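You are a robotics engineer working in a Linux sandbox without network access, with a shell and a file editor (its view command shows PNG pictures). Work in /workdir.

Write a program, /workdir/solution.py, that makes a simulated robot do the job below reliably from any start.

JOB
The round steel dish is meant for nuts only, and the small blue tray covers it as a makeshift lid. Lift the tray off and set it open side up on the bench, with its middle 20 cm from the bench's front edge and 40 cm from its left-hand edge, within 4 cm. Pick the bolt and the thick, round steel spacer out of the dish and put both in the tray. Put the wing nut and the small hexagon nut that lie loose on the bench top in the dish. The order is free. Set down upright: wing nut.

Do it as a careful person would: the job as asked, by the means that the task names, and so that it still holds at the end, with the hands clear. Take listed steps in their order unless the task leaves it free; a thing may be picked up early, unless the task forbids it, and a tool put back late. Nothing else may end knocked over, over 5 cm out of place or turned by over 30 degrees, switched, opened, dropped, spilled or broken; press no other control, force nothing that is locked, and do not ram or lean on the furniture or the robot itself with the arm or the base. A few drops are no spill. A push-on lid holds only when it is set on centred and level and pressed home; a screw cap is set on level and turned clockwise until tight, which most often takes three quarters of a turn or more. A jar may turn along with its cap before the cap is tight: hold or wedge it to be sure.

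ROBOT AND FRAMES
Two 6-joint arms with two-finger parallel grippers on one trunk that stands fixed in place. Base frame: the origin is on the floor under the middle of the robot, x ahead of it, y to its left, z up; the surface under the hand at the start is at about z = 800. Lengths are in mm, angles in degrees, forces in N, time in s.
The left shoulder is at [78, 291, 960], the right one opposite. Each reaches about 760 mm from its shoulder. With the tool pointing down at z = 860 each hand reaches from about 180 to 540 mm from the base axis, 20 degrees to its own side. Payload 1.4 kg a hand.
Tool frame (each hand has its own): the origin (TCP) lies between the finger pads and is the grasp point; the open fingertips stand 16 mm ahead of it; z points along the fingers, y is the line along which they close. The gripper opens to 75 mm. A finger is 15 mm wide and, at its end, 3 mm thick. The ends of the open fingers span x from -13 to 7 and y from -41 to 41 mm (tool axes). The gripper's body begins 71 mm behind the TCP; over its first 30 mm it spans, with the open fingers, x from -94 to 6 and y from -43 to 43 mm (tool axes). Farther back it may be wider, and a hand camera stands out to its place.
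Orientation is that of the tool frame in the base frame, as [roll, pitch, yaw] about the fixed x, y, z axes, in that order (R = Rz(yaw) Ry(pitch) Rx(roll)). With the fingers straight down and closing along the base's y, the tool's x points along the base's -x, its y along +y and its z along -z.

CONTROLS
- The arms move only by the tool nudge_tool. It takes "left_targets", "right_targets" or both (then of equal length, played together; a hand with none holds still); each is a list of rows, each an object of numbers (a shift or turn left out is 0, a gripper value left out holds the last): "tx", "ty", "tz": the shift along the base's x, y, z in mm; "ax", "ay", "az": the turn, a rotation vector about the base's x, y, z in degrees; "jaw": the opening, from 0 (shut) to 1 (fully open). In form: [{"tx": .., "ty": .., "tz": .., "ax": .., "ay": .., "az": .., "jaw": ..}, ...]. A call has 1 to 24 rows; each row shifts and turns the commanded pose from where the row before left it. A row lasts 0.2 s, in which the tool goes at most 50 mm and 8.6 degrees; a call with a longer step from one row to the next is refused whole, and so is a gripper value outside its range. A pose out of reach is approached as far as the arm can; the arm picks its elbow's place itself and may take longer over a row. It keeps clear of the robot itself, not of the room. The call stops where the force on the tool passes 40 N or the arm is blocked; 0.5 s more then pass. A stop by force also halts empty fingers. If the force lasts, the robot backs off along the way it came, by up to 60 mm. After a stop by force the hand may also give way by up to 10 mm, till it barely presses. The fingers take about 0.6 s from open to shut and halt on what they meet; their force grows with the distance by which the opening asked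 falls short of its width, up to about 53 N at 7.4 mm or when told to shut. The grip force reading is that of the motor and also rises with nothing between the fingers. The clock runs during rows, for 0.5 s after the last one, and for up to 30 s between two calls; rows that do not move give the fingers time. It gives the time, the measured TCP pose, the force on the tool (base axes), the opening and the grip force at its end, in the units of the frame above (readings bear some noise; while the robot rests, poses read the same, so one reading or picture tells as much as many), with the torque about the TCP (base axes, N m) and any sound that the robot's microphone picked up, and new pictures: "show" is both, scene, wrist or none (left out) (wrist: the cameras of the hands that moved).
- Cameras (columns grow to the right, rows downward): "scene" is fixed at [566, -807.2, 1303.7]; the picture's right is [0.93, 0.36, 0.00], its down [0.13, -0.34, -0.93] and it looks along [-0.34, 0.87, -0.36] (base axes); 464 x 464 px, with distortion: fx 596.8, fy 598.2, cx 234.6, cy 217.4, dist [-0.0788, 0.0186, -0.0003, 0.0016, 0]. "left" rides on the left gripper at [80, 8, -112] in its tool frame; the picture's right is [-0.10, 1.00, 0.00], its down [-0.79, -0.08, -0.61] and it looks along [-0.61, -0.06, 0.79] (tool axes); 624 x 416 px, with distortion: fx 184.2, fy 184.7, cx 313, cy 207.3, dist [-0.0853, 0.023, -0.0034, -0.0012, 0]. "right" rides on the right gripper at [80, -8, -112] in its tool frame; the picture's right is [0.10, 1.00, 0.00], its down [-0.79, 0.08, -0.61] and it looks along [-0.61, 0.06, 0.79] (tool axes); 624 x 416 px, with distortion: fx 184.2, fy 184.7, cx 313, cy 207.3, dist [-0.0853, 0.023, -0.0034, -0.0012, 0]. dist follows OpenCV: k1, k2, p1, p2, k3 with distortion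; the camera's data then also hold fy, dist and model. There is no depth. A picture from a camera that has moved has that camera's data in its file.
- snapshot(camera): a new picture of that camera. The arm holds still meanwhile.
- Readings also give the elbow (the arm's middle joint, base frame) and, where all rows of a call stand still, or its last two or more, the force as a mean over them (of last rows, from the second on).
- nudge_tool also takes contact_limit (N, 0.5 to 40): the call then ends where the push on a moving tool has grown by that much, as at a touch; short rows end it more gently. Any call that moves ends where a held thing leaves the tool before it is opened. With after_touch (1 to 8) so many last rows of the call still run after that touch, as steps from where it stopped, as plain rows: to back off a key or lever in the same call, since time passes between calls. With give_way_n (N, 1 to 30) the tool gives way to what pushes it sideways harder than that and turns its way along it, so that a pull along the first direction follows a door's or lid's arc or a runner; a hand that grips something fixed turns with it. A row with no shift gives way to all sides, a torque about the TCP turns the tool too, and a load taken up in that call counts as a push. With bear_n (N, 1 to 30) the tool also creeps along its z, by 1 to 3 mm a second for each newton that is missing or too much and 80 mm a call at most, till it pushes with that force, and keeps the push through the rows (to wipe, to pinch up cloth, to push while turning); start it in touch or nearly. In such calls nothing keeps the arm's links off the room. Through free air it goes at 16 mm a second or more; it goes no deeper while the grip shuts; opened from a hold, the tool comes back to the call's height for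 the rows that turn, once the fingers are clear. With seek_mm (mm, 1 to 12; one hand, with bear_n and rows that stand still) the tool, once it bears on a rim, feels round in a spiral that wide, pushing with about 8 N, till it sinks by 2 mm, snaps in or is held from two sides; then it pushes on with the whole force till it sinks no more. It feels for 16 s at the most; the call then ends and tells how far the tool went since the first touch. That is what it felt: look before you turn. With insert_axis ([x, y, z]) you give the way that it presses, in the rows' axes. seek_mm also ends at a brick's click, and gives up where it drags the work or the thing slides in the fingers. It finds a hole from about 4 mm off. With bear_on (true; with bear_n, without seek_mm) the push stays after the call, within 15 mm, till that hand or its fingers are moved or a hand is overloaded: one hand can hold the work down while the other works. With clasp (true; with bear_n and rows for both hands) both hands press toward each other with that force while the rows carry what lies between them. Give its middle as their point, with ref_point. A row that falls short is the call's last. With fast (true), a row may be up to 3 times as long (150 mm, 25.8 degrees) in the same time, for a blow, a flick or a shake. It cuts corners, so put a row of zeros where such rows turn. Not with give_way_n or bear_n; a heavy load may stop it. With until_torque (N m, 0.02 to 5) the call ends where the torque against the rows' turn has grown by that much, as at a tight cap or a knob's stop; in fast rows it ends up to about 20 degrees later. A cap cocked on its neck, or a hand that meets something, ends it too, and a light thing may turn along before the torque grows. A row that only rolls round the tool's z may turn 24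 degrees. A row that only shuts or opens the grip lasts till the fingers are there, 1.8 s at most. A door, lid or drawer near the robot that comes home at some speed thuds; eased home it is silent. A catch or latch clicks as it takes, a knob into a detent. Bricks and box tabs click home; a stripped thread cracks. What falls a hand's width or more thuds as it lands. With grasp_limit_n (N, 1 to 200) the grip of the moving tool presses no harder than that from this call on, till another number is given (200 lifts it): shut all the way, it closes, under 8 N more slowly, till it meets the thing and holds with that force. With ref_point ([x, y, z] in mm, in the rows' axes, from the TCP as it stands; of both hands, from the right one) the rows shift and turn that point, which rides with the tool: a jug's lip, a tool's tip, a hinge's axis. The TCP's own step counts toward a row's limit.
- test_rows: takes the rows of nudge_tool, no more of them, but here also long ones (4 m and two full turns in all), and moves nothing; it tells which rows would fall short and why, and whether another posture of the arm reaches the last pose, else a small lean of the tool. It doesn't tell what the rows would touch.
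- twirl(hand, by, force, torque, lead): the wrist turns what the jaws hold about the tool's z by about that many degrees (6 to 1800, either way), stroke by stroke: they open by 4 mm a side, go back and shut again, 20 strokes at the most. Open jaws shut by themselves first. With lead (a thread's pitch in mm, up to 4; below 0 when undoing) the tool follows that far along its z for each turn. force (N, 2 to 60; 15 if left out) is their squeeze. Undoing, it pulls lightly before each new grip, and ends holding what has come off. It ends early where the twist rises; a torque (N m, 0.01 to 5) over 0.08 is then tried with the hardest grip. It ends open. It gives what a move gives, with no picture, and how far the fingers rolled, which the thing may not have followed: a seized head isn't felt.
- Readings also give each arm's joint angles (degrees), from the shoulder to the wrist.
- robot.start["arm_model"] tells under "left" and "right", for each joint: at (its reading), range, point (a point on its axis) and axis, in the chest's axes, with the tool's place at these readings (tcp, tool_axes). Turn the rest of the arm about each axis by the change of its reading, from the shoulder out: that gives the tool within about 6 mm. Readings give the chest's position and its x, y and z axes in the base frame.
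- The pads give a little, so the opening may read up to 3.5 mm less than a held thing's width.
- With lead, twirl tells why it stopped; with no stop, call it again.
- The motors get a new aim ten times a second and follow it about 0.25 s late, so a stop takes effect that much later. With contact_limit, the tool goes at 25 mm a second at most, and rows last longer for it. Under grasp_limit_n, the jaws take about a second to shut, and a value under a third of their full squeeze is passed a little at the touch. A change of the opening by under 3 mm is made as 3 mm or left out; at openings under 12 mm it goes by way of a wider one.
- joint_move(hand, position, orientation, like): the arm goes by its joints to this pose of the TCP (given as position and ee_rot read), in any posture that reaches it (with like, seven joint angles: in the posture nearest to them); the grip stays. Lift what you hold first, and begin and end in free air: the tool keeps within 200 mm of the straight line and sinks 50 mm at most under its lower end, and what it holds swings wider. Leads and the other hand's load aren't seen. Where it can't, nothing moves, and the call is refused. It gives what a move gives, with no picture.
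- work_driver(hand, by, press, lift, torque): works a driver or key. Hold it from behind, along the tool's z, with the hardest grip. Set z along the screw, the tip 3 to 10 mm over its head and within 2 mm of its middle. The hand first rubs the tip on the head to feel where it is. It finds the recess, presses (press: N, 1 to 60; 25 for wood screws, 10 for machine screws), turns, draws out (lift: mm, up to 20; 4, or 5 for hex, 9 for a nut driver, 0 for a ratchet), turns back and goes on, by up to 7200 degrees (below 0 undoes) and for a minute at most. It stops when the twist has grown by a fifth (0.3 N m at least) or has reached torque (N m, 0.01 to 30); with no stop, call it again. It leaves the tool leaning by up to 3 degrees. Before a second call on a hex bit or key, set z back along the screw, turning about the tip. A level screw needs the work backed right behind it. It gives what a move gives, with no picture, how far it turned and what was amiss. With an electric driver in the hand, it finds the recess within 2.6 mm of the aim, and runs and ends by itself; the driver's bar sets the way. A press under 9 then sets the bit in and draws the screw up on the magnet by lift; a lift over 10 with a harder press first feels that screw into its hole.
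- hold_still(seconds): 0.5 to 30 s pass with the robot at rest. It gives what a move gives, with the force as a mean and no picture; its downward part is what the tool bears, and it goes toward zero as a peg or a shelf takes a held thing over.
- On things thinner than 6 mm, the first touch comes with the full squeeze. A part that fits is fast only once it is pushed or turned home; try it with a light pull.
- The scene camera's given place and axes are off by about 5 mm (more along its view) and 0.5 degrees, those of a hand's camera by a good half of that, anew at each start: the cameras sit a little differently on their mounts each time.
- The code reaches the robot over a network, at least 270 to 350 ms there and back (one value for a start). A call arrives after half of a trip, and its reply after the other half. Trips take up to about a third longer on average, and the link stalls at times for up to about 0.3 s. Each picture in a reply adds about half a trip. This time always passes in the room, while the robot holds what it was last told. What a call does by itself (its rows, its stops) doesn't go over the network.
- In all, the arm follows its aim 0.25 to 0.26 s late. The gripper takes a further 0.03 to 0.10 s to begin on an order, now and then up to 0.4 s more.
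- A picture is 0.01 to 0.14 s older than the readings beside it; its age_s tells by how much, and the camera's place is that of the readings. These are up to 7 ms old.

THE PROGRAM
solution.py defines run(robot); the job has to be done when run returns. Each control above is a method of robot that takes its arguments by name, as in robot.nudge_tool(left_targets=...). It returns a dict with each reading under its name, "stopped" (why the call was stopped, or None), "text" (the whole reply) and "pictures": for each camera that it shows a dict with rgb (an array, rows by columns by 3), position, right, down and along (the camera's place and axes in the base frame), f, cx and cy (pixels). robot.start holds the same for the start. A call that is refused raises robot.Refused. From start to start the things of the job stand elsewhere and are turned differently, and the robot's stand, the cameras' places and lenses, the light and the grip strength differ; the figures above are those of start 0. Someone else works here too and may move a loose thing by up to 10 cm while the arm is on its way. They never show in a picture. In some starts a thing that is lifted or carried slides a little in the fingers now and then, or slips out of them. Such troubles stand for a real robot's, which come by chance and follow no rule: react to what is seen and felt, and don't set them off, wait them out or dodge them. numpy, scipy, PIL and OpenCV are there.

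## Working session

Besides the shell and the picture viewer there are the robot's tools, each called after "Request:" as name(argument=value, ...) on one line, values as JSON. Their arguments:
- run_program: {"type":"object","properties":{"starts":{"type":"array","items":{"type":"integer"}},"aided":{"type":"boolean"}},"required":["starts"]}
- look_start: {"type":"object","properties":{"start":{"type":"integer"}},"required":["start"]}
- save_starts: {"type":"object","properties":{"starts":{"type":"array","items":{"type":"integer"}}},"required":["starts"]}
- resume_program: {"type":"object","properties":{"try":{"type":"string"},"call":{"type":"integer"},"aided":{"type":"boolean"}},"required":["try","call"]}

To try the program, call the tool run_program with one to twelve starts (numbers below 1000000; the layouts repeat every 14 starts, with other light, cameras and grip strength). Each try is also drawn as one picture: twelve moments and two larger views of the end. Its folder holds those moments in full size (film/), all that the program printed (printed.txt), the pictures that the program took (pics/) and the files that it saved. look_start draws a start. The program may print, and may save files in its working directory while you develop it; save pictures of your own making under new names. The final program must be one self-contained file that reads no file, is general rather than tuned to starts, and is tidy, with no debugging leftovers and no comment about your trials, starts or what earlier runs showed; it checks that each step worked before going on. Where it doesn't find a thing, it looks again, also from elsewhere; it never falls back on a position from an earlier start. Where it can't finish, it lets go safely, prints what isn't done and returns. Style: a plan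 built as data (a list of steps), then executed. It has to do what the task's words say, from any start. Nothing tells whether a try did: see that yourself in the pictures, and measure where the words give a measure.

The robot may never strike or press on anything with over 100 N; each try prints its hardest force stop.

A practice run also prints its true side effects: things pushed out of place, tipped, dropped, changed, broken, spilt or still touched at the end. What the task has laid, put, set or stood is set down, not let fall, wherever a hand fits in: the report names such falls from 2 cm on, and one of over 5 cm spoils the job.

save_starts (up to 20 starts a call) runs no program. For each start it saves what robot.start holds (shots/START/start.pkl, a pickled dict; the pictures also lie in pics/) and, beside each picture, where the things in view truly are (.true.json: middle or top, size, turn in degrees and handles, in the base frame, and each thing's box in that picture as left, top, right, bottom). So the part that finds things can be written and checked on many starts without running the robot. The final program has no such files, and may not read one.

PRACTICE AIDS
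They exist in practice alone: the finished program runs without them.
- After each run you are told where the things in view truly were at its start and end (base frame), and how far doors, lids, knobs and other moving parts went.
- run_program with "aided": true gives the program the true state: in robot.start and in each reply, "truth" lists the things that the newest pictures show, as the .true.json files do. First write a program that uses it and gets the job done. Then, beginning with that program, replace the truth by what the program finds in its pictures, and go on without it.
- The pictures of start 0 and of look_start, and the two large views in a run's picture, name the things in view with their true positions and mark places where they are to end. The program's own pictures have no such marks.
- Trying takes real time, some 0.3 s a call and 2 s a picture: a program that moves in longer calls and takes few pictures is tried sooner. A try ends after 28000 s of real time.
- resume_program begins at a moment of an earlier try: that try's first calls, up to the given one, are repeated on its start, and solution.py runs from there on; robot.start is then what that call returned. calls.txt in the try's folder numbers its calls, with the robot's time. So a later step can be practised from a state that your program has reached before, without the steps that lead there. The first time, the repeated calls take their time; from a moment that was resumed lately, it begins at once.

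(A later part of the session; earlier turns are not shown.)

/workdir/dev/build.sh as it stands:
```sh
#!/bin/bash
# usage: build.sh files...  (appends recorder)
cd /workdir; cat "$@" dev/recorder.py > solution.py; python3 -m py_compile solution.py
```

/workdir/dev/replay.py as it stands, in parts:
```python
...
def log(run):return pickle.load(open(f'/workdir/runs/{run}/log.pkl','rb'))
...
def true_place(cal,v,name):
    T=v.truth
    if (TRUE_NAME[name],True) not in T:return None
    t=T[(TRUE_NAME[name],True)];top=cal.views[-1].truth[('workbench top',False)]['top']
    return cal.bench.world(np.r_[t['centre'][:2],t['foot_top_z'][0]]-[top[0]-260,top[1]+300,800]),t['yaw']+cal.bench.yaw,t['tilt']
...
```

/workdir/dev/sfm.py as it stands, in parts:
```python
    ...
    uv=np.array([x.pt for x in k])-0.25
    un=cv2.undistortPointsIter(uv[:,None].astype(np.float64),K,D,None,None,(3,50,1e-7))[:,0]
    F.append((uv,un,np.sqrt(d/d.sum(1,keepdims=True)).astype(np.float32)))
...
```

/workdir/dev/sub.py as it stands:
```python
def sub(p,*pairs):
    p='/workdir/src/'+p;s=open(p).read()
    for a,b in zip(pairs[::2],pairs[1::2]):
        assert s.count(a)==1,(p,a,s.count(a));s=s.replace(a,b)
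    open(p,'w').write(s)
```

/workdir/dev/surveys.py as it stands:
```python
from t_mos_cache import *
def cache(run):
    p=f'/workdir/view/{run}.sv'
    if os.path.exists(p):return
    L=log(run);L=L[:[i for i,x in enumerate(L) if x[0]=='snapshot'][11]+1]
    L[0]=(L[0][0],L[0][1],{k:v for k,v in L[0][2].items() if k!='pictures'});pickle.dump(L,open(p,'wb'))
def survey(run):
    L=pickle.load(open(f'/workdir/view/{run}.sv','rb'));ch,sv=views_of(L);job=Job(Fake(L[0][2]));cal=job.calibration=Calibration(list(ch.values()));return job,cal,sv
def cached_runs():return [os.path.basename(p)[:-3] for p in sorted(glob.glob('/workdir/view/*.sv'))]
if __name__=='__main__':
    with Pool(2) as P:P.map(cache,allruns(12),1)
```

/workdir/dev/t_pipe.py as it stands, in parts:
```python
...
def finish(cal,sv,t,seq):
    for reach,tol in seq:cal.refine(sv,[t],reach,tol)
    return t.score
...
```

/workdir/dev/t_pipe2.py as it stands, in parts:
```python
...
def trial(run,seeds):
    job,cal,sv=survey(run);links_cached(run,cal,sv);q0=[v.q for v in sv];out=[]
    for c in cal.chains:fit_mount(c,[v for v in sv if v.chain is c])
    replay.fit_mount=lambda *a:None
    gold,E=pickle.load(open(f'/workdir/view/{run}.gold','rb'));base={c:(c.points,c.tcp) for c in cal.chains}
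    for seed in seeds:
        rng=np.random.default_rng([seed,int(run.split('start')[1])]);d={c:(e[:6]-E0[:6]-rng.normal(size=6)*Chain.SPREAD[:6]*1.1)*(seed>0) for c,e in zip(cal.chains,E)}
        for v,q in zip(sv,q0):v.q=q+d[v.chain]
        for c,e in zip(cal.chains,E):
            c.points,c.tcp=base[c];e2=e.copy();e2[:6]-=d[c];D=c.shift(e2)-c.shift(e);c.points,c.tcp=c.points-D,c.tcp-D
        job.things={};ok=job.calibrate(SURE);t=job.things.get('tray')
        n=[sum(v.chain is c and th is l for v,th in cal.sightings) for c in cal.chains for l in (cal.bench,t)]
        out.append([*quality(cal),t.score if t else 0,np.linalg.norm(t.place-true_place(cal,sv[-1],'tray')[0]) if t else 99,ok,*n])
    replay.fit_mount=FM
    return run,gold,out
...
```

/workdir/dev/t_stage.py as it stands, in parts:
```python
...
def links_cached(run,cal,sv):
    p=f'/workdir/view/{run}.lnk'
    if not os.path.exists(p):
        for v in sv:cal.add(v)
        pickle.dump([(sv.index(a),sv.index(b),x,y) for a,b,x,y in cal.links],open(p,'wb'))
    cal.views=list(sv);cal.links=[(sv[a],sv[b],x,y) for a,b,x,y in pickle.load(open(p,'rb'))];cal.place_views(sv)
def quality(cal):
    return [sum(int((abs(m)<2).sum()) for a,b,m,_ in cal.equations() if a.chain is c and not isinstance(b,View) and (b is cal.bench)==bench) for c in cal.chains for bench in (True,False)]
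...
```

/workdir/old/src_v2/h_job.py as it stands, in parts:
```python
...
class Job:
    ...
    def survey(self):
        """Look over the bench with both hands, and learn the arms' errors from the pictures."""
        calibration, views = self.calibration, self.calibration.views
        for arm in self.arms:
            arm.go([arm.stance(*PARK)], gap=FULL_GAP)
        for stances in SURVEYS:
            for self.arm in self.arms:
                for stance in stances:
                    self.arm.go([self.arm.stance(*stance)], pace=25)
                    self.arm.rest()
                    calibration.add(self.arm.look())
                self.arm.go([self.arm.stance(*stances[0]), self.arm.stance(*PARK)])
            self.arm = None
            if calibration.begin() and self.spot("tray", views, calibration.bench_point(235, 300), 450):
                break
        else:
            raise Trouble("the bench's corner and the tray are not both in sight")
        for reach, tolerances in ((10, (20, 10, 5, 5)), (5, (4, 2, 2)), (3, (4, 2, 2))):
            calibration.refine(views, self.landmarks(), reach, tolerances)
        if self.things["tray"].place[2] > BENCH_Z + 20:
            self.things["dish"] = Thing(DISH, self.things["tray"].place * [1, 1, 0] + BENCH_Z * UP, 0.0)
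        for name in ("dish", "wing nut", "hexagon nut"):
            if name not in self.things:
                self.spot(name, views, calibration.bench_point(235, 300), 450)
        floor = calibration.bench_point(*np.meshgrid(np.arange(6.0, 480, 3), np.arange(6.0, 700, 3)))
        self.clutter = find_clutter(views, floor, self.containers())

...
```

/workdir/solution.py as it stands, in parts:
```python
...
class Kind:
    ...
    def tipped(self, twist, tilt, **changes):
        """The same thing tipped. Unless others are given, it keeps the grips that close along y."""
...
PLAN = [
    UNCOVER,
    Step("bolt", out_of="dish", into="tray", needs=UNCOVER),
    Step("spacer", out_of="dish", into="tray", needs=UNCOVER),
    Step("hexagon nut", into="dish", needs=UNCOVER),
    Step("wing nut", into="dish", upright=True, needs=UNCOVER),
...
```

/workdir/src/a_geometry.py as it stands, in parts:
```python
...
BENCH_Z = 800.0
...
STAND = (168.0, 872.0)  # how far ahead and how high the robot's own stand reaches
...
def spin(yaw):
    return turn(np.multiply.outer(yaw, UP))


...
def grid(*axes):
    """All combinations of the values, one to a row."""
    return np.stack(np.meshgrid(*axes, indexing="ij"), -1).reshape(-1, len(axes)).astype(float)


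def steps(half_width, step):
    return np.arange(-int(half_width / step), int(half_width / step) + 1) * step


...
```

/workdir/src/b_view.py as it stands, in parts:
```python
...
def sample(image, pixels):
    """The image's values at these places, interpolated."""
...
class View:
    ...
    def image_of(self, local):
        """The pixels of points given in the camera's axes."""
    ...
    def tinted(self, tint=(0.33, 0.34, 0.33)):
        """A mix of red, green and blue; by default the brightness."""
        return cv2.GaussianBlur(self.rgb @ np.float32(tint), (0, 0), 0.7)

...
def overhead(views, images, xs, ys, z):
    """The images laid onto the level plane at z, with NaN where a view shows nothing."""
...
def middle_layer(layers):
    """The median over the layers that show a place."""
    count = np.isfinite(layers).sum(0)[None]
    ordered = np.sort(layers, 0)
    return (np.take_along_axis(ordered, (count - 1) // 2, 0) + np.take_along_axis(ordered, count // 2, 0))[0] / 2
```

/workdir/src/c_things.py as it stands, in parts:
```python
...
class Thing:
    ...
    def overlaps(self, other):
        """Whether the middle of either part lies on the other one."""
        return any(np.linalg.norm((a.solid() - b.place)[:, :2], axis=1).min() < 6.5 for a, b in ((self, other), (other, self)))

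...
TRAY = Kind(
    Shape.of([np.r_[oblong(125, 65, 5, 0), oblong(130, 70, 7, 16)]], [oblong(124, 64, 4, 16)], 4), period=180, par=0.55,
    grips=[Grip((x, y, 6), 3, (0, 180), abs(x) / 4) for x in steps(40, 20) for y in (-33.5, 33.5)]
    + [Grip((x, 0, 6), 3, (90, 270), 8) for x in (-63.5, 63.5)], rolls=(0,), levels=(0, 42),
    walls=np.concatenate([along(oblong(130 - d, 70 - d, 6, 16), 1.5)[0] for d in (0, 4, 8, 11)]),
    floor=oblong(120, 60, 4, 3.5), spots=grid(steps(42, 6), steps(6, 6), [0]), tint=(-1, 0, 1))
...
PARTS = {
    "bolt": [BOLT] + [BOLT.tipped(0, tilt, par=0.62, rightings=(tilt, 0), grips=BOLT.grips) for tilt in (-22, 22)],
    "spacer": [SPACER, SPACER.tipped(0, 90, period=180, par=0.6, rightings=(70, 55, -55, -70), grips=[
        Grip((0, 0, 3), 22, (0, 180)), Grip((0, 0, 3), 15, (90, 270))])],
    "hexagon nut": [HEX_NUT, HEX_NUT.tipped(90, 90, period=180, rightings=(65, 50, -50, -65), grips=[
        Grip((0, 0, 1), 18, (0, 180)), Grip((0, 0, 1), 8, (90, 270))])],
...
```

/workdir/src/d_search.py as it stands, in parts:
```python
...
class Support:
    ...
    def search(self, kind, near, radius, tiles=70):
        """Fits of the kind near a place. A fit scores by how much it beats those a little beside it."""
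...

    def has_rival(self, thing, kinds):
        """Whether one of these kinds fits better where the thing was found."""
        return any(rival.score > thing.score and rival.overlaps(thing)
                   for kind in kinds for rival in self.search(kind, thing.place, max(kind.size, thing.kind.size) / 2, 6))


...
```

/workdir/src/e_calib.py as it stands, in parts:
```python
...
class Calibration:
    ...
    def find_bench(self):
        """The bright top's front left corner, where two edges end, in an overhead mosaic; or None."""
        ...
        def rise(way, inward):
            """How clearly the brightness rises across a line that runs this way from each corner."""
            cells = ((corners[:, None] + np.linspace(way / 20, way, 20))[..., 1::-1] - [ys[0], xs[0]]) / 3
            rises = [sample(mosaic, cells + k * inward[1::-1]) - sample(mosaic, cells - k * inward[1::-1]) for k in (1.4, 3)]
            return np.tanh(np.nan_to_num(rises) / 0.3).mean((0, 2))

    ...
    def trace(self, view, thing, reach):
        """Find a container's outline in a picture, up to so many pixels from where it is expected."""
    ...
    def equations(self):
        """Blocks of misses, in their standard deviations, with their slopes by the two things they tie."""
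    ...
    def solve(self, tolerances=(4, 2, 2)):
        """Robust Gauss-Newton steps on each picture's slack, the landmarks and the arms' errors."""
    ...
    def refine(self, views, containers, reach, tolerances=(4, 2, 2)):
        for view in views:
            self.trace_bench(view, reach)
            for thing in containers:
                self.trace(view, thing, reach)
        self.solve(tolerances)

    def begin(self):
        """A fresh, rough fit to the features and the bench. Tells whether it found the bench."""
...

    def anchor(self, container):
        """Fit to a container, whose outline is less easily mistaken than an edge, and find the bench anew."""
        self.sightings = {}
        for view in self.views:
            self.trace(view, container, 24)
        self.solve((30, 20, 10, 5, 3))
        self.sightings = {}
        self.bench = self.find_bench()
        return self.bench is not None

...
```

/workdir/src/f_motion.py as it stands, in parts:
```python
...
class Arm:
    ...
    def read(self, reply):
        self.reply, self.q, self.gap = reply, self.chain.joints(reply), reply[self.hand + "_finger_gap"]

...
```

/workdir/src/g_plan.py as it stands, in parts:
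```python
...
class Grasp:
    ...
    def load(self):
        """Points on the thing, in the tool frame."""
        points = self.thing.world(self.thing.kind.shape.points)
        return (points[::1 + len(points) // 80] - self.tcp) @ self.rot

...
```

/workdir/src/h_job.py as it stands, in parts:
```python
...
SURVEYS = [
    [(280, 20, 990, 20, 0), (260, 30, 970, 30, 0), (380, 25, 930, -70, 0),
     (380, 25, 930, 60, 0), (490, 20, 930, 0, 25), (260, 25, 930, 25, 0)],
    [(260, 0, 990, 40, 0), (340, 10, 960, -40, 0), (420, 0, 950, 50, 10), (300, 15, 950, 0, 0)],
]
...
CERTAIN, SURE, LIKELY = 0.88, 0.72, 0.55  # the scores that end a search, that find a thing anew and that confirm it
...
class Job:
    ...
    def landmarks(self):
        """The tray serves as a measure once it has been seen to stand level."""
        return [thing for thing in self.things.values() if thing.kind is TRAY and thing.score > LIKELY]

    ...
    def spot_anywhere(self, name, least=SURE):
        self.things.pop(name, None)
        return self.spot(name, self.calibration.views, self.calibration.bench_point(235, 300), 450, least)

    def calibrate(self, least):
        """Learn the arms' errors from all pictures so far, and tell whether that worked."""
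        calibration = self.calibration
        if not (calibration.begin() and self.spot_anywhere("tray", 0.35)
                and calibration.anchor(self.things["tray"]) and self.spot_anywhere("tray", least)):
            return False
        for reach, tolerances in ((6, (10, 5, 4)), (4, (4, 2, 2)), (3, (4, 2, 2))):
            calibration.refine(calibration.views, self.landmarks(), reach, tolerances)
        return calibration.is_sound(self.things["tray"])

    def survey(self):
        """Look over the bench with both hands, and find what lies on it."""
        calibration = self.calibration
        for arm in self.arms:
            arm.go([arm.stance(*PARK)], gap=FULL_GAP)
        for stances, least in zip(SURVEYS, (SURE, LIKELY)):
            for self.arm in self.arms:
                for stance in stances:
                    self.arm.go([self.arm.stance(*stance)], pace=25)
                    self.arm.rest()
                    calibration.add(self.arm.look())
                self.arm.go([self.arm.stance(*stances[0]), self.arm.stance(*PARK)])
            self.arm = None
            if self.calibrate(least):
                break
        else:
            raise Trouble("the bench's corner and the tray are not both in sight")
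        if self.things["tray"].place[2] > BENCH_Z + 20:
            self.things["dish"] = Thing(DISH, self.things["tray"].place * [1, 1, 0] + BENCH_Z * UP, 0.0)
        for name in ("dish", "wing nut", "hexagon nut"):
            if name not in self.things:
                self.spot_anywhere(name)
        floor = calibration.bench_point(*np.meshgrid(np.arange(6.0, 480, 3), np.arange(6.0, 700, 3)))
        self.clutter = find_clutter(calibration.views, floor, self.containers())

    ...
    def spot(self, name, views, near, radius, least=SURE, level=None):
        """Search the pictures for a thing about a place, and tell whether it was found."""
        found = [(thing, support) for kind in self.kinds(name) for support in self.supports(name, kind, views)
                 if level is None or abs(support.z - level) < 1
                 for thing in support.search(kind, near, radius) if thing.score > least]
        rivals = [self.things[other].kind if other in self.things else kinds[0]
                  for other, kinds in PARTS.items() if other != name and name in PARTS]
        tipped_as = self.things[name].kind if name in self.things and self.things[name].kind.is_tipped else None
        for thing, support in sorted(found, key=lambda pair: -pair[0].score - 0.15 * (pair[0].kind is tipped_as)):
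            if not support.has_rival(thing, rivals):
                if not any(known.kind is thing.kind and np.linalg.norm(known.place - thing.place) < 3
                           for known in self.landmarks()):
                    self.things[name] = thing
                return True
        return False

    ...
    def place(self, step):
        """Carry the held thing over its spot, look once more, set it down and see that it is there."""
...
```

```bash
cd /workdir/dev && export OMP_NUM_THREADS=1 OPENBLAS_NUM_THREADS=1 && cat > t_dbg.py <<'EOF'
from t_stage import *
run=[r for r in cached_runs() if r.endswith('start'+sys.argv[1])][0]
job,cal,sv=survey(run);links_cached(run,cal,sv);gold,E=pickle.load(open(f'/workdir/view/{run}.gold','rb'));print(np.array(E).round(1))
def rep(tag):
    t=job.things.get('tray');print(tag,cal.bench and (cal.bench.place.round(),round(cal.bench.yaw,1),round(cal.bench.score,2)),quality(cal),t and (t.place.round(),round(t.score,2),round(t.yaw)))
    print(np.array([c.errors for c in cal.chains]).round(1));print('  ',[(sv.index(a),'B' if b is cal.bench else 'T',len(m),int(np.median(abs(m)))) for a,b,m,_ in cal.equations() if b not in sv and (b is not cal.bench or np.median(abs(m))>2)],[(sv.index(a),sv.index(b),len(m),int(np.median(abs(m)))) for a,b,m,_ in cal.equations() if b in sv and np.median(abs(m))>2])
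cal.begin();job.spot_anywhere('tray',.35);rep('begin')
t=job.things['tray'];cal.sightings={}
for v in sv:cal.trace(v,t,24)
rep('traced');cal.solve((30,20,10,5,3));rep('solved');cal.sightings={};cal.bench=cal.find_bench();job.spot_anywhere('tray',.3);rep('spot')
for reach, tol in ((6, (10, 5, 4)), (4, (4, 2, 2)), (3, (4, 2, 2))):cal.refine(sv, job.landmarks(), reach, tol)
rep('end')
EOF
python3 t_dbg.py 31 | sed 's/np.float64//g; s/array//g'; python3 t_dbg.py 71 2>&1| sed 's/np.float64//g; s/array//g'
```

```text
[[ 0.  -0.5  0.1 -1.3  0.1  0.4  0.4  2.8  2.5  0.3 -0.2 -0.3  0.3  0.2  0.9]
 [ 0.1  0.8 -0.3 -6.4 -0.3 -3.  -0.5 -2.8  4.7  0.8  1.8 -0.5  0.6  0.1  0.1]]
begin (([290., 263., 800.]), (-0.5), np.float32(0.97)) [348, 0, 384, 0] (([433.,  22., 842.]), (1.22), 90)
[[ 0.1 -0.1  0.1 -2.3 -0.   0.6  1.1  5.1  2.3  0.1  0.3 -0.1  0.4  0.1  0.4]
 [ 0.3  0.3 -0.1 -6.2  0.1 -3.  -1.1 -5.1  4.6  0.6  2.2 -0.3  0.6  0.1 -0.1]]
   [] [(0, 3, 12, 3), (2, 5, 11, 2), (6, 8, 14, 2), (6, 9, 10, 4), (7, 10, 11, 3), (8, 10, 23, 2), (9, 11, 10, 6)]
traced (([290., 263., 800.]), (-0.5), np.float32(0.97)) [0, 270, 0, 240] (([433.,  22., 842.]), (1.22), 90)
[[ 0.1 -0.1  0.1 -2.3 -0.   0.6  1.1  5.1  2.3  0.1  0.3 -0.1  0.4  0.1  0.4]
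 [ 0.3  0.3 -0.1 -6.2  0.1 -3.  -1.1 -5.1  4.6  0.6  2.2 -0.3  0.6  0.1 -0.1]]
   [(0, 'T', 71, 0), (2, 'T', 68, 1), (3, 'T', 109, 1), (4, 'T', 94, 0), (6, 'T', 69, 1), (9, 'T', 103, 0), (10, 'T', 84, 0)] [(0, 3, 12, 3), (2, 5, 11, 2), (6, 8, 14, 2), (6, 9, 10, 4), (7, 10, 11, 3), (8, 10, 23, 2), (9, 11, 10, 6)]
solved (([290., 263., 800.]), (-0.5), np.float32(0.97)) [0, 340, 0, 250] (([430.,  24., 842.]), (1.22), 89)
[[ 0.1 -0.2  0.3 -1.2 -0.3  0.4  0.3  3.7  6.2  0.  -0.1 -0.2  0.5  0.1  1.2]
 [ 0.1  1.5 -0.3 -7.2 -0.7 -2.9 -0.3 -3.7  5.6  0.8  2.5 -0.4  0.7  0.1 -0. ]]
   [(0, 'T', 71, 0), (2, 'T', 68, 0), (3, 'T', 109, 0), (4, 'T', 94, 0), (6, 'T', 69, 0), (9, 'T', 103, 0), (10, 'T', 84, 0)] [(0, 3, 12, 2), (2, 5, 11, 2), (6, 9, 10, 3), (7, 10, 11, 3), (9, 11, 10, 8)]
spot (([282., 270., 800.]), (-1.5), np.float32(0.97)) [0, 0, 0, 0] (([430.,  23., 842.]), (1.23), 90)
[[ 0.1 -0.2  0.3 -1.2 -0.3  0.4  0.3  3.7  6.2  0.  -0.1 -0.2  0.5  0.1  1.2]
 [ 0.1  1.5 -0.3 -7.2 -0.7 -2.9 -0.3 -3.7  5.6  0.8  2.5 -0.4  0.7  0.1 -0. ]]
   [] [(0, 3, 12, 2), (2, 5, 11, 2), (6, 9, 10, 3), (7, 10, 11, 3), (9, 11, 10, 8)]
end (([290., 264., 800.]), (-0.6), np.float32(0.97)) [361, 409, 314, 303] (([432.,  23., 842.]), (1.23), 90)
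[[ 0.1 -0.5  0.1 -1.2  0.1  0.3  0.6  3.7  2.9  0.3 -0.3 -0.3  0.3  0.2  1. ]
 [ 0.2  1.  -0.4 -7.3 -0.  -2.8 -0.6 -3.7  3.9  0.7  2.5 -0.5  0.6  0.  -0.1]]
   [(0, 'T', 71, 0), (1, 'T', 48, 0), (2, 'T', 68, 0), (3, 'T', 105, 0), (4, 'T', 77, 0), (5, 'T', 42, 0), (6, 'T', 66, 0), (7, 'T', 33, 0), (9, 'T', 86, 0), (10, 'T', 75, 0), (11, 'T', 43, 0)] [(0, 3, 12, 2), (2, 5, 11, 2), (6, 8, 14, 2), (6, 9, 10, 3), (7, 10, 11, 4), (9, 11, 10, 8)]
[[-0.4 -0.8  0.  -0.9 -0.1 -0.9 -1.5 -0.5  1.6  0.  -0.3 -0.5  0.2  0.2  1.3]
 [-0.5 -0.6  0.1 -0.2 -2.1  0.   1.5  0.5  2.1  0.  -0.4 -0.1  0.2  0.2  1.4]]
begin (([288., 209., 800.]), (1.5), np.float32(0.98)) [408, 0, 372, 0] (([427., -33., 842.]), (0.7), 91)
[[-1.5 -0.5 -0.  -1.6 -0.1 -0.7 -4.3  1.7  2.6 -0.   0.1 -0.4  0.2  0.2  1. ]
 [-2.1 -0.8 -0.3  0.6 -1.6 -4.3  4.3 -1.7  3.  -0.6  0.1  1.2  0.   0.1  2.6]]
   [] [(4, 6, 10, 7), (7, 8, 10, 2), (6, 9, 10, 2), (8, 10, 17, 8), (9, 11, 10, 13)]
traced (([288., 209., 800.]), (1.5), np.float32(0.98)) [0, 154, 0, 81] (([427., -33., 842.]), (0.7), 91)
[[-1.5 -0.5 -0.  -1.6 -0.1 -0.7 -4.3  1.7  2.6 -0.   0.1 -0.4  0.2  0.2  1. ]
 [-2.1 -0.8 -0.3  0.6 -1.6 -4.3  4.3 -1.7  3.  -0.6  0.1  1.2  0.   0.1  2.6]]
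   [(0, 'T', 102, 2), (1, 'T', 64, 1), (2, 'T', 86, 4), (3, 'T', 92, 3), (4, 'T', 70, 3), (5, 'T', 75, 1), (6, 'T', 74, 2), (8, 'T', 63, 3), (9, 'T', 105, 3), (10, 'T', 68, 6)] [(4, 6, 10, 7), (7, 8, 10, 2), (6, 9, 10, 2), (8, 10, 17, 8), (9, 11, 10, 13)]
solved (([288., 209., 800.]), (1.5), np.float32(0.98)) [0, 478, 0, 274] (([419., -29., 842.]), (0.7), 91)
[[-1.3 -0.5  0.1 -0.8 -0.4 -0.9 -4.4 -1.9  3.4 -0.  -0.3 -0.5  0.3  0.3  1.3]
 [-1.5 -0.9  0.4  0.5 -2.9 -1.9  4.4  1.9  3.7  0.1 -0.6 -0.2  0.4  0.3 -0.3]]
   [(0, 'T', 102, 0), (1, 'T', 64, 0), (2, 'T', 86, 0), (3, 'T', 92, 0), (4, 'T', 70, 0), (5, 'T', 75, 0), (6, 'T', 74, 0), (8, 'T', 63, 0), (9, 'T', 105, 0), (10, 'T', 68, 1)] [(4, 6, 10, 7), (9, 11, 10, 8)]
spot (([282., 213., 800.]), (0.0), np.float32(0.94)) [0, 0, 0, 0] (([419., -34., 842.]), (0.62), 91)
[[-1.3 -0.5  0.1 -0.8 -0.4 -0.9 -4.4 -1.9  3.4 -0.  -0.3 -0.5  0.3  0.3  1.3]
 [-1.5 -0.9  0.4  0.5 -2.9 -1.9  4.4  1.9  3.7  0.1 -0.6 -0.2  0.4  0.3 -0.3]]
   [] [(4, 6, 10, 7), (9, 11, 10, 8)]
end (([289., 210., 800.]), (0.2), np.float32(0.94)) [408, 440, 411, 389] (([418., -30., 842.]), (0.62), 90)
[[-0.4 -0.8  0.  -0.9 -0.1 -0.9 -1.5 -0.4  1.6  0.  -0.3 -0.5  0.2  0.2  1.3]
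 [-0.6 -0.6  0.1 -0.2 -2.1 -0.   1.5  0.4  2.2  0.  -0.4 -0.1  0.2  0.2  1.4]]
   [(0, 'T', 100, 0), (1, 'T', 63, 0), (2, 'T', 59, 0), (3, 'T', 86, 0), (4, 'T', 67, 0), (5, 'T', 73, 0), (6, 'T', 69, 0), (7, 'T', 50, 0), (8, 'T', 49, 0), (9, 'T', 107, 0), (10, 'T', 69, 0), (11, 'T', 46, 0)] [(4, 6, 10, 6), (9, 11, 10, 20)]
```

```bash
cd /workdir/dev && export OMP_NUM_THREADS=1 OPENBLAS_NUM_THREADS=1 && python3 - <<'EOF'
from sub import sub
s=open('../src/e_calib.py').read()
a=s.index("    def anchor(self, container):")
s=s[:a]+'''    def finish(self, container):
        """Fit to a container, whose outline is less easily mistaken than an edge, and then to the bench anew.

        Tells whether the pictures of both hands show both landmarks where they should.
        """
        self.sightings = {}
        for view in self.views:
            self.trace(view, container, 24)
        self.solve((30, 20, 10, 5, 3))
        self.bench = self.find_bench()
        if self.bench is None:
            return False
        for reach, tolerances in ((7, (10, 5, 4)), (5, (4, 2, 2)), (3, (4, 2, 2))):
            self.refine(self.views, [container], reach, tolerances)
        return all(sum(view.chain is chain and thing is landmark for view, thing in self.sightings) >= least
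                   for chain in self.chains for landmark, least in ((self.bench, 4), (container, 2)))


'''
open('../src/e_calib.py','w').write(s)
s=open('../src/h_job.py').read()
a=s.index("    def calibrate(self, least):");b=s.index("    def survey(self):")
s=s[:a]+'''    def calibrate(self):
        """Learn the arms' errors from all pictures so far, and tell whether that worked."""
        return self.calibration.begin() and self.spot_anywhere("tray", 0.35) and self.calibration.finish(self.things["tray"])

'''+s[b:]
open('../src/h_job.py','w').write(s)
sub('../src/h_job.py',"for stances, least in zip(SURVEYS, (SURE, LIKELY)):","for stances in SURVEYS:","if self.calibrate(least):","if self.calibrate():",
"thing.kind is TRAY and thing.score > LIKELY]","thing.kind is TRAY and thing.score > 0]")
EOF
sed -i 's/job.calibrate(SURE)/job.calibrate()/' t_pipe2.py
cat > t_bias.py <<'EOF'
from t_stage import *
xs, ys = np.arange(100.0, 760, 3), np.arange(-420.0, 560, 3)
def data(run):
    p=f'/workdir/view/{run}.mos2'
    if not os.path.exists(p):
        job,cal,sv=survey(run);links_cached(run,cal,sv);assert job.calibrate()
        pickle.dump((middle_layer(overhead(sv,(v.tinted()/v.white for v in sv),xs,ys,BENCH_Z)).astype('f4'),cal.bench.place,cal.bench.yaw),open(p,'wb'))
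    return pickle.load(open(p,'rb'))
def find(mosaic,true,soft,ks):
    mosaic=mosaic.copy();mosaic[xs < STAND[0]] = np.nan
    corners = grid(np.arange(STAND[0] + 9, 330, 3), np.arange(180.0, 350, 3), [BENCH_Z])
    def rise(way, inward):
        cells = ((corners[:, None] + np.linspace(way / 20, way, 20))[..., 1::-1] - [ys[0], xs[0]]) / 3
        rises = [sample(mosaic, cells + k * inward[1::-1]) - sample(mosaic, cells - k * inward[1::-1]) for k in ks]
        return np.tanh(np.nan_to_num(rises) / soft).mean((0, 2))
    S=[]
    for yaw in steps(3, 1.5):
        back, right = spin(yaw)[:, 0], -spin(yaw)[:, 1]
        S.append(sum(rise(360 * edge, inward) / 6 + rise(60 * edge, inward) / 3 - np.abs(rise(-60 * edge, inward)) / 3 for edge, inward in ((back, right), (right, back))))
    S=np.max(S,0);k=S.argmax();return [*(corners[k]-true)[:2],S[k],S[k]-S[np.abs(corners-corners[k]).max(1)>18].max()]
V=[('log',.3,(1.4,3)),('log',.3,(.7,1.5,3)),('sqrt',.1,(1,3)),('lin',.15,(1,3)),('lin',.15,(1.4,3)),('lin',.25,(1,3))]
def one(run):
    m,true,yaw=data(run);m=m.clip(.05,1);f={'log':np.log(m),'sqrt':np.sqrt(m),'lin':m};return [find(f[v[0]],true,*v[1:]) for v in V]
if __name__=='__main__':
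    runs=cached_runs()
    with Pool(2) as P:A=np.array(P.map(one,runs,1))
    for k,v in enumerate(V):print(v,'dx',np.percentile(A[:,k,0],[0,50,100]),'dy',np.percentile(A[:,k,1],[0,50,100]),'score',A[:,k,2].min().round(2),'margin',np.sort(A[:,k,3])[:4],[runs[i][9:] for i in np.argsort(A[:,k,3])[:4]])
EOF
time python3 t_bias.py
```

```text
('log', 0.3, (1.4, 3)) dx [-14.44  -1.92   8.85] dy [-5.19 -0.15  4.17] score 0.74 margin [0.21 0.21 0.23 0.24] ['74', '48', '42', '84']
('log', 0.3, (0.7, 1.5, 3)) dx [-14.44  -1.31   8.85] dy [-3.15 -0.05  1.95] score 0.68 margin [0.21 0.21 0.21 0.22] ['48', '74', '88', '84']
('sqrt', 0.1, (1, 3)) dx [-14.44  -1.46   8.85] dy [-3.81 -0.34  3.97] score 0.74 margin [0.16 0.2  0.2  0.2 ] ['48', '74', '84', '67']
('lin', 0.15, (1, 3)) dx [-14.44  -1.3    8.85] dy [-5.19 -0.63  2.89] score 0.76 margin [0.14 0.17 0.17 0.18] ['48', '67', '84', '74']
('lin', 0.15, (1.4, 3)) dx [-14.44  -1.8    8.85] dy [-6.15 -1.2   4.17] score 0.79 margin [0.15 0.16 0.16 0.17] ['48', '67', '84', '74']
('lin', 0.25, (1, 3)) dx [-14.44  -1.12   8.85] dy [-3.15 -0.2   1.95] score 0.65 margin [0.11 0.13 0.14 0.15] ['48', '74', '67', '88']
real	2m22.700s
user	4m40.312s
sys	0m1.604s
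```

```bash
cd /workdir/dev && export OMP_NUM_THREADS=1 OPENBLAS_NUM_THREADS=1 && cat > t_b2.py <<'EOF'
from t_bias import *
for run in cached_runs():
    m,true,yaw=data(run);r=find(np.log(m.clip(.05,1)),true,.3,(.7,1.5,3))
    if abs(r[0])>3.5:print(run,true,round(yaw,2),np.array(r))
EOF
python3 t_b2.py
```

```text
012_start29 [289.39 209.45 800.  ] 0.1 [-4.39  0.55  0.96  0.48]
013_start38 [340.3  260.15 800.  ] -0.15 [-13.3   -2.15   0.84   0.38]
013_start41 [293.   307.31 800.  ] -0.42 [-5.   -1.31  0.95  0.51]
014_start31 [290.34 262.88 800.  ] -0.48 [-5.34  1.12  0.94  0.51]
014_start35 [289.86 259.83 800.  ] -0.13 [-4.86  1.17  0.9   0.45]
014_start43 [288.86 210.11 800.  ] 0.19 [-3.86 -0.11  0.96  0.5 ]
014_start45 [290.23 261.19 800.  ] -0.14 [-5.23 -0.19  0.95  0.5 ]
014_start49 [290.14 260.03 800.  ] -0.21 [-5.14  0.97  0.88  0.46]
015_start52 [341.14 261.15 800.  ] -0.15 [-14.14  -3.15   0.78   0.35]
015_start55 [293.6  307.99 800.  ] -0.45 [-5.6  -1.99  0.88  0.49]
015_start57 [289.23 209.59 800.  ] 0.19 [-4.23  0.41  0.95  0.52]
016_start59 [290.45 260.1  800.  ] -0.15 [-5.45 -2.1   0.95  0.51]
016_start63 [289.8  260.98 800.  ] -0.17 [-4.8   0.02  0.94  0.5 ]
016_start66 [341.44 260.19 800.  ] -0.24 [-14.44  -2.19   0.79   0.34]
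017_start69 [293.29 308.15 800.  ] -0.48 [-5.29  0.85  0.91  0.52]
017_start71 [289.19 209.66 800.  ] 0.18 [-4.19  0.34  0.94  0.5 ]
017_start73 [289.76 260.25 800.  ] 0.01 [-4.76  0.75  0.94  0.46]
020_start80 [340.33 260.79 800.  ] -0.05 [-13.33  -2.79   0.8    0.36]
020_start83 [293.42 308.85 800.  ] -0.49 [-5.42  0.15  0.94  0.5 ]
021_start84 [192.15 311.94 800.  ] -0.51 [8.85 0.06 0.68 0.22]
021_start85 [289.75 209.57 800.  ] 0.07 [-4.75  0.43  0.96  0.53]
021_start87 [290.33 259.67 800.  ] -0.11 [-5.33 -1.67  0.95  0.5 ]
021_start91 [289.88 261.14 800.  ] -0.13 [-4.88 -0.14  0.94  0.48]
```

```bash
cd /workdir/dev && export OMP_NUM_THREADS=1 OPENBLAS_NUM_THREADS=1 && python3 - <<'EOF'
from sub import sub
sub('../src/e_calib.py',
"""            rises = [sample(mosaic, cells + k * inward[1::-1]) - sample(mosaic, cells - k * inward[1::-1]) for k in (1.4, 3)]
""","""            rises = [sample(mosaic, cells + step) - sample(mosaic, cells - step) for step in np.outer((0.7, 1.5, 3), inward[1::-1])]
""")
EOF
sed -i "s/print(len(bad),'of',len(A),\*bad,sep='\\\\n')/print(len(bad),'of',len(A),bad)/" t_pipe2.py; time python3 t_pipe2.py 0 2 3
```

```text
4 of 198 [('46', 3, [1.0, 0.0, 1.2, 0.0], 0.0, 99, [False, 6, 0, 5, 0]), ('53', 3, [1.0, 1.0, 1.0, 0.6], 1.13, 1, [True, 6, 6, 6, 3]), ('84', 0, [0.7, 1.0, 0.7, 1.0], 1.32, 9, [True, 5, 5, 4, 3]), ('84', 3, [0.7, 1.0, 0.6, 1.0], 1.32, 8, [True, 5, 5, 4, 3])]
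tray score pct [0.   0.65 0.72 0.99 1.13] err [ 1.49  4.09 99.  ] min views [5. 0. 4. 0.]
real	7m9.661s
user	14m7.295s
sys	0m4.303s
```

```bash
cd /workdir/dev && export OMP_NUM_THREADS=1 OPENBLAS_NUM_THREADS=1 && cat > t_dbg2.py <<'EOF'
from t_stage import *
run=[r for r in cached_runs() if r.endswith('start'+sys.argv[1])][0]
job,cal,sv=survey(run);links_cached(run,cal,sv)
rf=cal.refine
def refine(*a):
    if a[1]:print('before',cal.bench.place.round(1),round(cal.bench.yaw,2))
    rf(*a);print(a[2],cal.bench.place.round(1),round(cal.bench.yaw,2),quality(cal))
cal.refine=refine
print(job.calibrate());t=job.things['tray'];print(t.place,true_place(cal,sv[-1],'tray'))
ims=[]
for v in [sv[k] for k in (0,1,2,5,6,7,8,11,3)]:
    im=np.ascontiguousarray(v.rgb[...,::-1])
    if (v,cal.bench) in cal.sightings:
        for p in v.image_of(cal.sightings[v,cal.bench].rays):cv2.circle(im,tuple(np.int32(p.round())),2,(0,0,255),-1)
    ims.append(cv2.resize(im,None,fx=.8,fy=.8,interpolation=cv2.INTER_AREA)[:240])
cv2.imwrite('/workdir/view/sheet.png',np.vstack([np.hstack(ims[k:k+3]) for k in range(0,9,3)]))
EOF
python3 t_dbg2.py 84
```

```text
12 [193.5 317.  800. ] -0.9 [129, 0, 88, 0]
6 [192.9 315.1 800. ] -0.66 [144, 0, 131, 0]
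before [201. 309. 800.] 1.5
7 [200.9 312.1 800. ] -0.4 [93, 446, 89, 266]
before [200.9 312.1 800. ] -0.4
5 [200.9 312.4 800. ] -0.6 [102, 447, 87, 266]
before [200.9 312.4 800. ] -0.6
3 [200.9 312.2 800. ] -0.6 [102, 446, 91, 267]
True
[352.24  71.52 842.  ] (array([361.4 ,  70.48, 842.  ]), np.float64(-90.5950730773666), 0)
```

View /workdir/view/sheet.png

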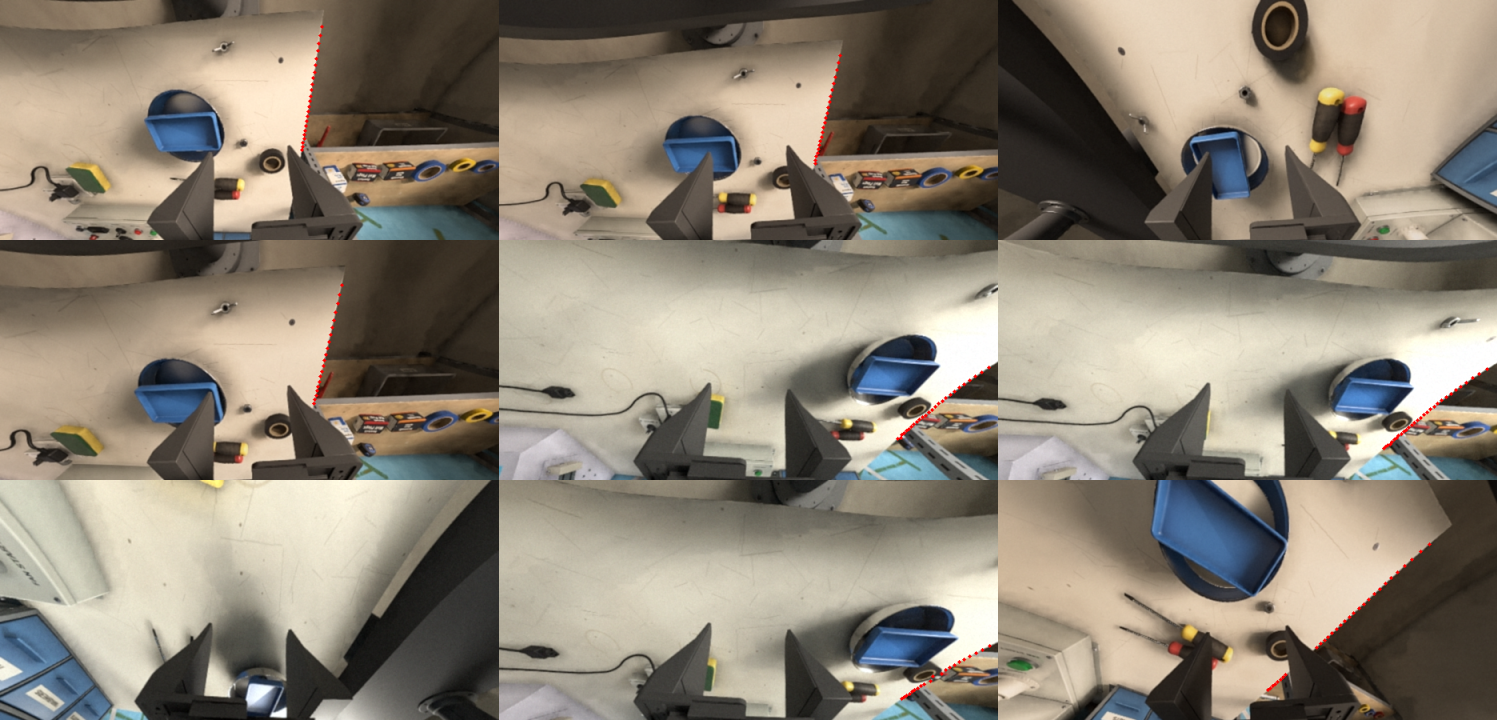

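```bash
cd /workdir/dev && export OMP_NUM_THREADS=1 OPENBLAS_NUM_THREADS=1 && cat > t_b3.py <<'EOF'
from t_bias import *
def find(mosaic,true,soft,f):
    mosaic=mosaic.copy();mosaic[xs < STAND[0]] = np.nan
    corners = grid(np.arange(STAND[0] + 9, 380, 3), np.arange(180.0, 350, 3), [BENCH_Z])
    def rise(way, inward):
        cells = ((corners[:, None] + np.linspace(way / 20, way, 20))[..., 1::-1] - [ys[0], xs[0]]) / 3
        D=lambda k:np.nan_to_num(sample(mosaic, cells + k * inward[1::-1]) - sample(mosaic, cells - k * inward[1::-1]))
        return np.tanh(np.array(f(D)) / soft).mean((0, 2))
    S=[]
    for yaw in steps(3, 1.5):
        back, right = spin(yaw)[:, 0], -spin(yaw)[:, 1]
        S.append(sum(rise(360 * edge, inward) / 6 + rise(60 * edge, inward) / 3 - np.abs(rise(-60 * edge, inward)) / 3 for edge, inward in ((back, right), (right, back))))
    S=np.max(S,0);k=S.argmax();return [*(corners[k]-true)[:2],S[k],S[k]-S[np.abs(corners-corners[k]).max(1)>18].max()]
V=[(.3,lambda D:[D(.7),D(1.5),D(3)]),(.3,lambda D:[1.5*D(1.5)-.5*D(4.5)]),(.3,lambda D:[1.5*D(1)-.5*D(3),D(2)]),(.3,lambda D:[1.5*D(1)-.5*D(3),1.5*D(2)-.5*D(6)]),(.3,lambda D:[D(.7),D(1.5)])]
def one(run):
    job=None;m,true,yaw=data(run)
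    if run.endswith('84'):true=np.array([191,312,800.])
    layers,t0=pickle.load(open(f'/workdir/view/{run}.mos','rb'));m0=middle_layer(layers.astype('f4')).astype('f4')
    return [[find(np.log(x.clip(.05,1)),t,*v) for v in V] for x,t in((m,true),(m0,np.r_[t0,800]))]
if __name__=='__main__':
    runs=cached_runs()
    with Pool(2) as P:B=np.array(P.map(one,runs,1))
    for A in B.swapaxes(0,1):
      for k,v in enumerate(V):print(k,'dx',np.percentile(A[:,k,0],[0,50,100]),'dy',np.percentile(A[:,k,1],[0,50,100]),'score',A[:,k,2].min().round(2),'margin',np.sort(A[:,k,3])[:4],[runs[i][9:] for i in np.argsort(A[:,k,3])[:4]])
EOF
time python3 t_b3.py
```

```text
0 dx [-8.44 -1.31 10.  ] dy [-2.27  0.02  1.95] score 0.68 margin [0.21 0.21 0.21 0.22] ['48', '74', '88', '84']
1 dx [-7.33 -1.37 10.  ] dy [-2.79  0.14  4.17] score 0.56 margin [0.08 0.16 0.24 0.27] ['84', '88', '74', '67']
2 dx [-10.3   -1.57   7.  ] dy [-2.19  0.14  2.81] score 0.61 margin [0.17 0.24 0.25 0.26] ['84', '88', '67', '74']
3 dx [-8.44 -1.57  7.  ] dy [-2.19  0.02  1.95] score 0.54 margin [0.08 0.26 0.27 0.28] ['84', '67', '42', '88']
4 dx [-8.14 -1.37  7.  ] dy [-2.1   0.07  1.95] score 0.62 margin [0.18 0.22 0.24 0.24] ['84', '88', '74', '67']
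0 dx [-20.  -4.   5.] dy [-8.  1. 11.] score 0.63 margin [0.17 0.19 0.19 0.22] ['88', '74', '48', '84']
1 dx [-20.  -4.   5.] dy [-8.  1. 11.] score 0.53 margin [0.04 0.17 0.18 0.2 ] ['84', '48', '74', '88']
2 dx [-17.  -4.   5.] dy [-8.  1. 11.] score 0.58 margin [0.17 0.19 0.22 0.23] ['88', '84', '74', '48']
3 dx [-17.  -4.   5.] dy [-8.  1. 11.] score 0.5 margin [0.11 0.19 0.21 0.23] ['84', '88', '42', '66']
4 dx [-20.  -4.   5.] dy [-8.  1. 11.] score 0.59 margin [0.15 0.19 0.19 0.2 ] ['88', '48', '84', '74']
real	1m7.697s
user	2m12.787s
sys	0m0.295s
```

```bash
cd /workdir/dev && export OMP_NUM_THREADS=1 OPENBLAS_NUM_THREADS=1 && python3 - <<'EOF'
from sub import sub
sub('../src/e_calib.py',"((7, (10, 5, 4)), (5, (4, 2, 2)), (3, (4, 2, 2)))","((10, (10, 5, 4)), (5, (4, 2, 2)), (3, (4, 2, 2)))")
EOF
time python3 t_pipe2.py 0 4 5
```

```text
0 of 198 []
tray score pct [0.35 0.54 0.71 0.99 1.13] err [1.48 3.85 5.28] min views [5. 4. 5. 3.]
real	9m10.826s
user	17m58.451s
sys	0m4.501s
```

```bash
cd /workdir/dev && export OMP_NUM_THREADS=1 OPENBLAS_NUM_THREADS=1 && python3 - <<'EOF'
from sub import sub
sub('../src/d_search.py',
'''    def has_rival(self, thing, kinds):
        """Whether one of these kinds fits better where the thing was found."""
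        return any(rival.score > thing.score and rival.overlaps(thing)
                   for kind in kinds for rival in self.search(kind, thing.place, max(kind.size, thing.kind.size) / 2, 6))
''','''    def has_rival(self, thing, known, kinds):
        """Whether a known part, or one of these kinds, fits better where the thing was found."""
        fits = (self.search(kind, thing.place, max(kind.size, thing.kind.size) / 2, 6) for kind in kinds)
        return any(rival.score > thing.score and rival.overlaps(thing) for rival in itertools.chain(known, *fits))
''')
sub('../src/h_job.py',
'''        rivals = [self.things[other].kind if other in self.things else kinds[0]
                  for other, kinds in PARTS.items() if other != name and name in PARTS]
''','''        others = [other for other in PARTS if other != name and name in PARTS]
        known = [self.things[other] for other in others if other in self.things]
        kinds = [self.things[other].kind if other in self.things else PARTS[other][0] for other in others]
''',
"support.has_rival(thing, rivals)","support.has_rival(thing, known, kinds)",
'''                if not any(known.kind is thing.kind and np.linalg.norm(known.place - thing.place) < 3
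                           for known in self.landmarks()):''','''                if not any(mark.kind is thing.kind and np.linalg.norm(mark.place - thing.place) < 3
                           for mark in self.landmarks()):''',
'self.spot_anywhere("tray", 0.35)','self.spot_anywhere("tray", 0.3)')
EOF
cat > t_moved.py <<'EOF'
import pickle, sys, glob, numpy as np
from multiprocessing import Pool
def one(p):
    L=pickle.load(open(p,'rb'));last={};out=[]
    for i,(n,kw,r) in enumerate(L):
        if n=='note' or 'left_position' not in r:continue
        for t in r.get('truth',[]) or []:
            if 'centre' in t:
                c=np.array(t['centre']);key=t['name']
                if key in last and 'breaker' not in key:
                    d=min(np.linalg.norm(np.array(r[h+'_position'])-c) for h in('left','right'))
                    if np.linalg.norm(c-last[key][0])>8 and last[key][1]>70 and abs(c[2]-last[key][0][2])<3:out.append(f"{p.split('/')[-2]} {i} {key} {last[key][0]} {c} hand {d:.0f}")
                last[key]=c,min(np.linalg.norm(np.array(r[h+'_position'])-c) for h in('left','right'))
    return out
with Pool(2) as P:print(*sum(P.map(one,sorted(glob.glob('../runs/01[0-4]*/log.pkl')+glob.glob('../runs/021*/log.pkl')),1),[]),sep='\n')
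EOF
python3 t_moved.py
```

```text
010_start14 126 nut [403. 175. 804.] [381. 214. 804.] hand 63
010_start19 124 nut [493. 187. 804.] [502. 146. 804.] hand 62
011_start23 148 wing nut [294. 110. 810.] [352. 104. 810.] hand 72
011_start24 138 nut [472. 168. 804.] [445. 208. 804.] hand 69
013_start30 129 wing nut [316. 159. 810.] [321. 209. 810.] hand 73
013_start41 88 steel spacer [553.  40. 821.] [562.  97. 821.] hand 77
014_start31 129 wing nut [354. 183. 810.] [405. 232. 810.] hand 80
014_start47 183 wing nut [497.   6. 824.] [526.  -3. 824.] hand 74
021_start87 93 steel spacer [434. -10. 821.] [451.  39. 821.] hand 77
021_start92 140 wing nut [377.  76. 810.] [427. 120. 810.] hand 71
021_start92 144 wing nut [427. 120. 810.] [450. 142. 810.] hand 144
```

```bash
cd /workdir && export OMP_NUM_THREADS=1 OPENBLAS_NUM_THREADS=1 && python3 - <<'EOF'
doc='''"""Uncover the nut dish, move the bolt and the spacer into the tray and the loose nuts into the dish.

Both hands first look over the bench. Their pictures give the bench's corner, the things' places
and the errors of the arms' readings. Then the steps of PLAN are carried out. Each thing is looked
at again just before it is taken, felt in the fingers on its way, and looked at once it is set down.
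A thing that was moved, missed or lost is sought and taken anew, and set up again if it has tipped.

Lengths are in mm and angles in degrees, in the base frame unless another is named.
"""

'''
s=open('src/a_geometry.py').read()
assert s.startswith('import')
open('src/a_geometry.py','w').write(doc+s)
EOF
dev/build.sh src/*.py && python3 -m pyflakes solution.py 2>&1 | head; awk 'length>130' src/*.py | wc -l
```

```text
python3.13: No module named pyflakes
1
```

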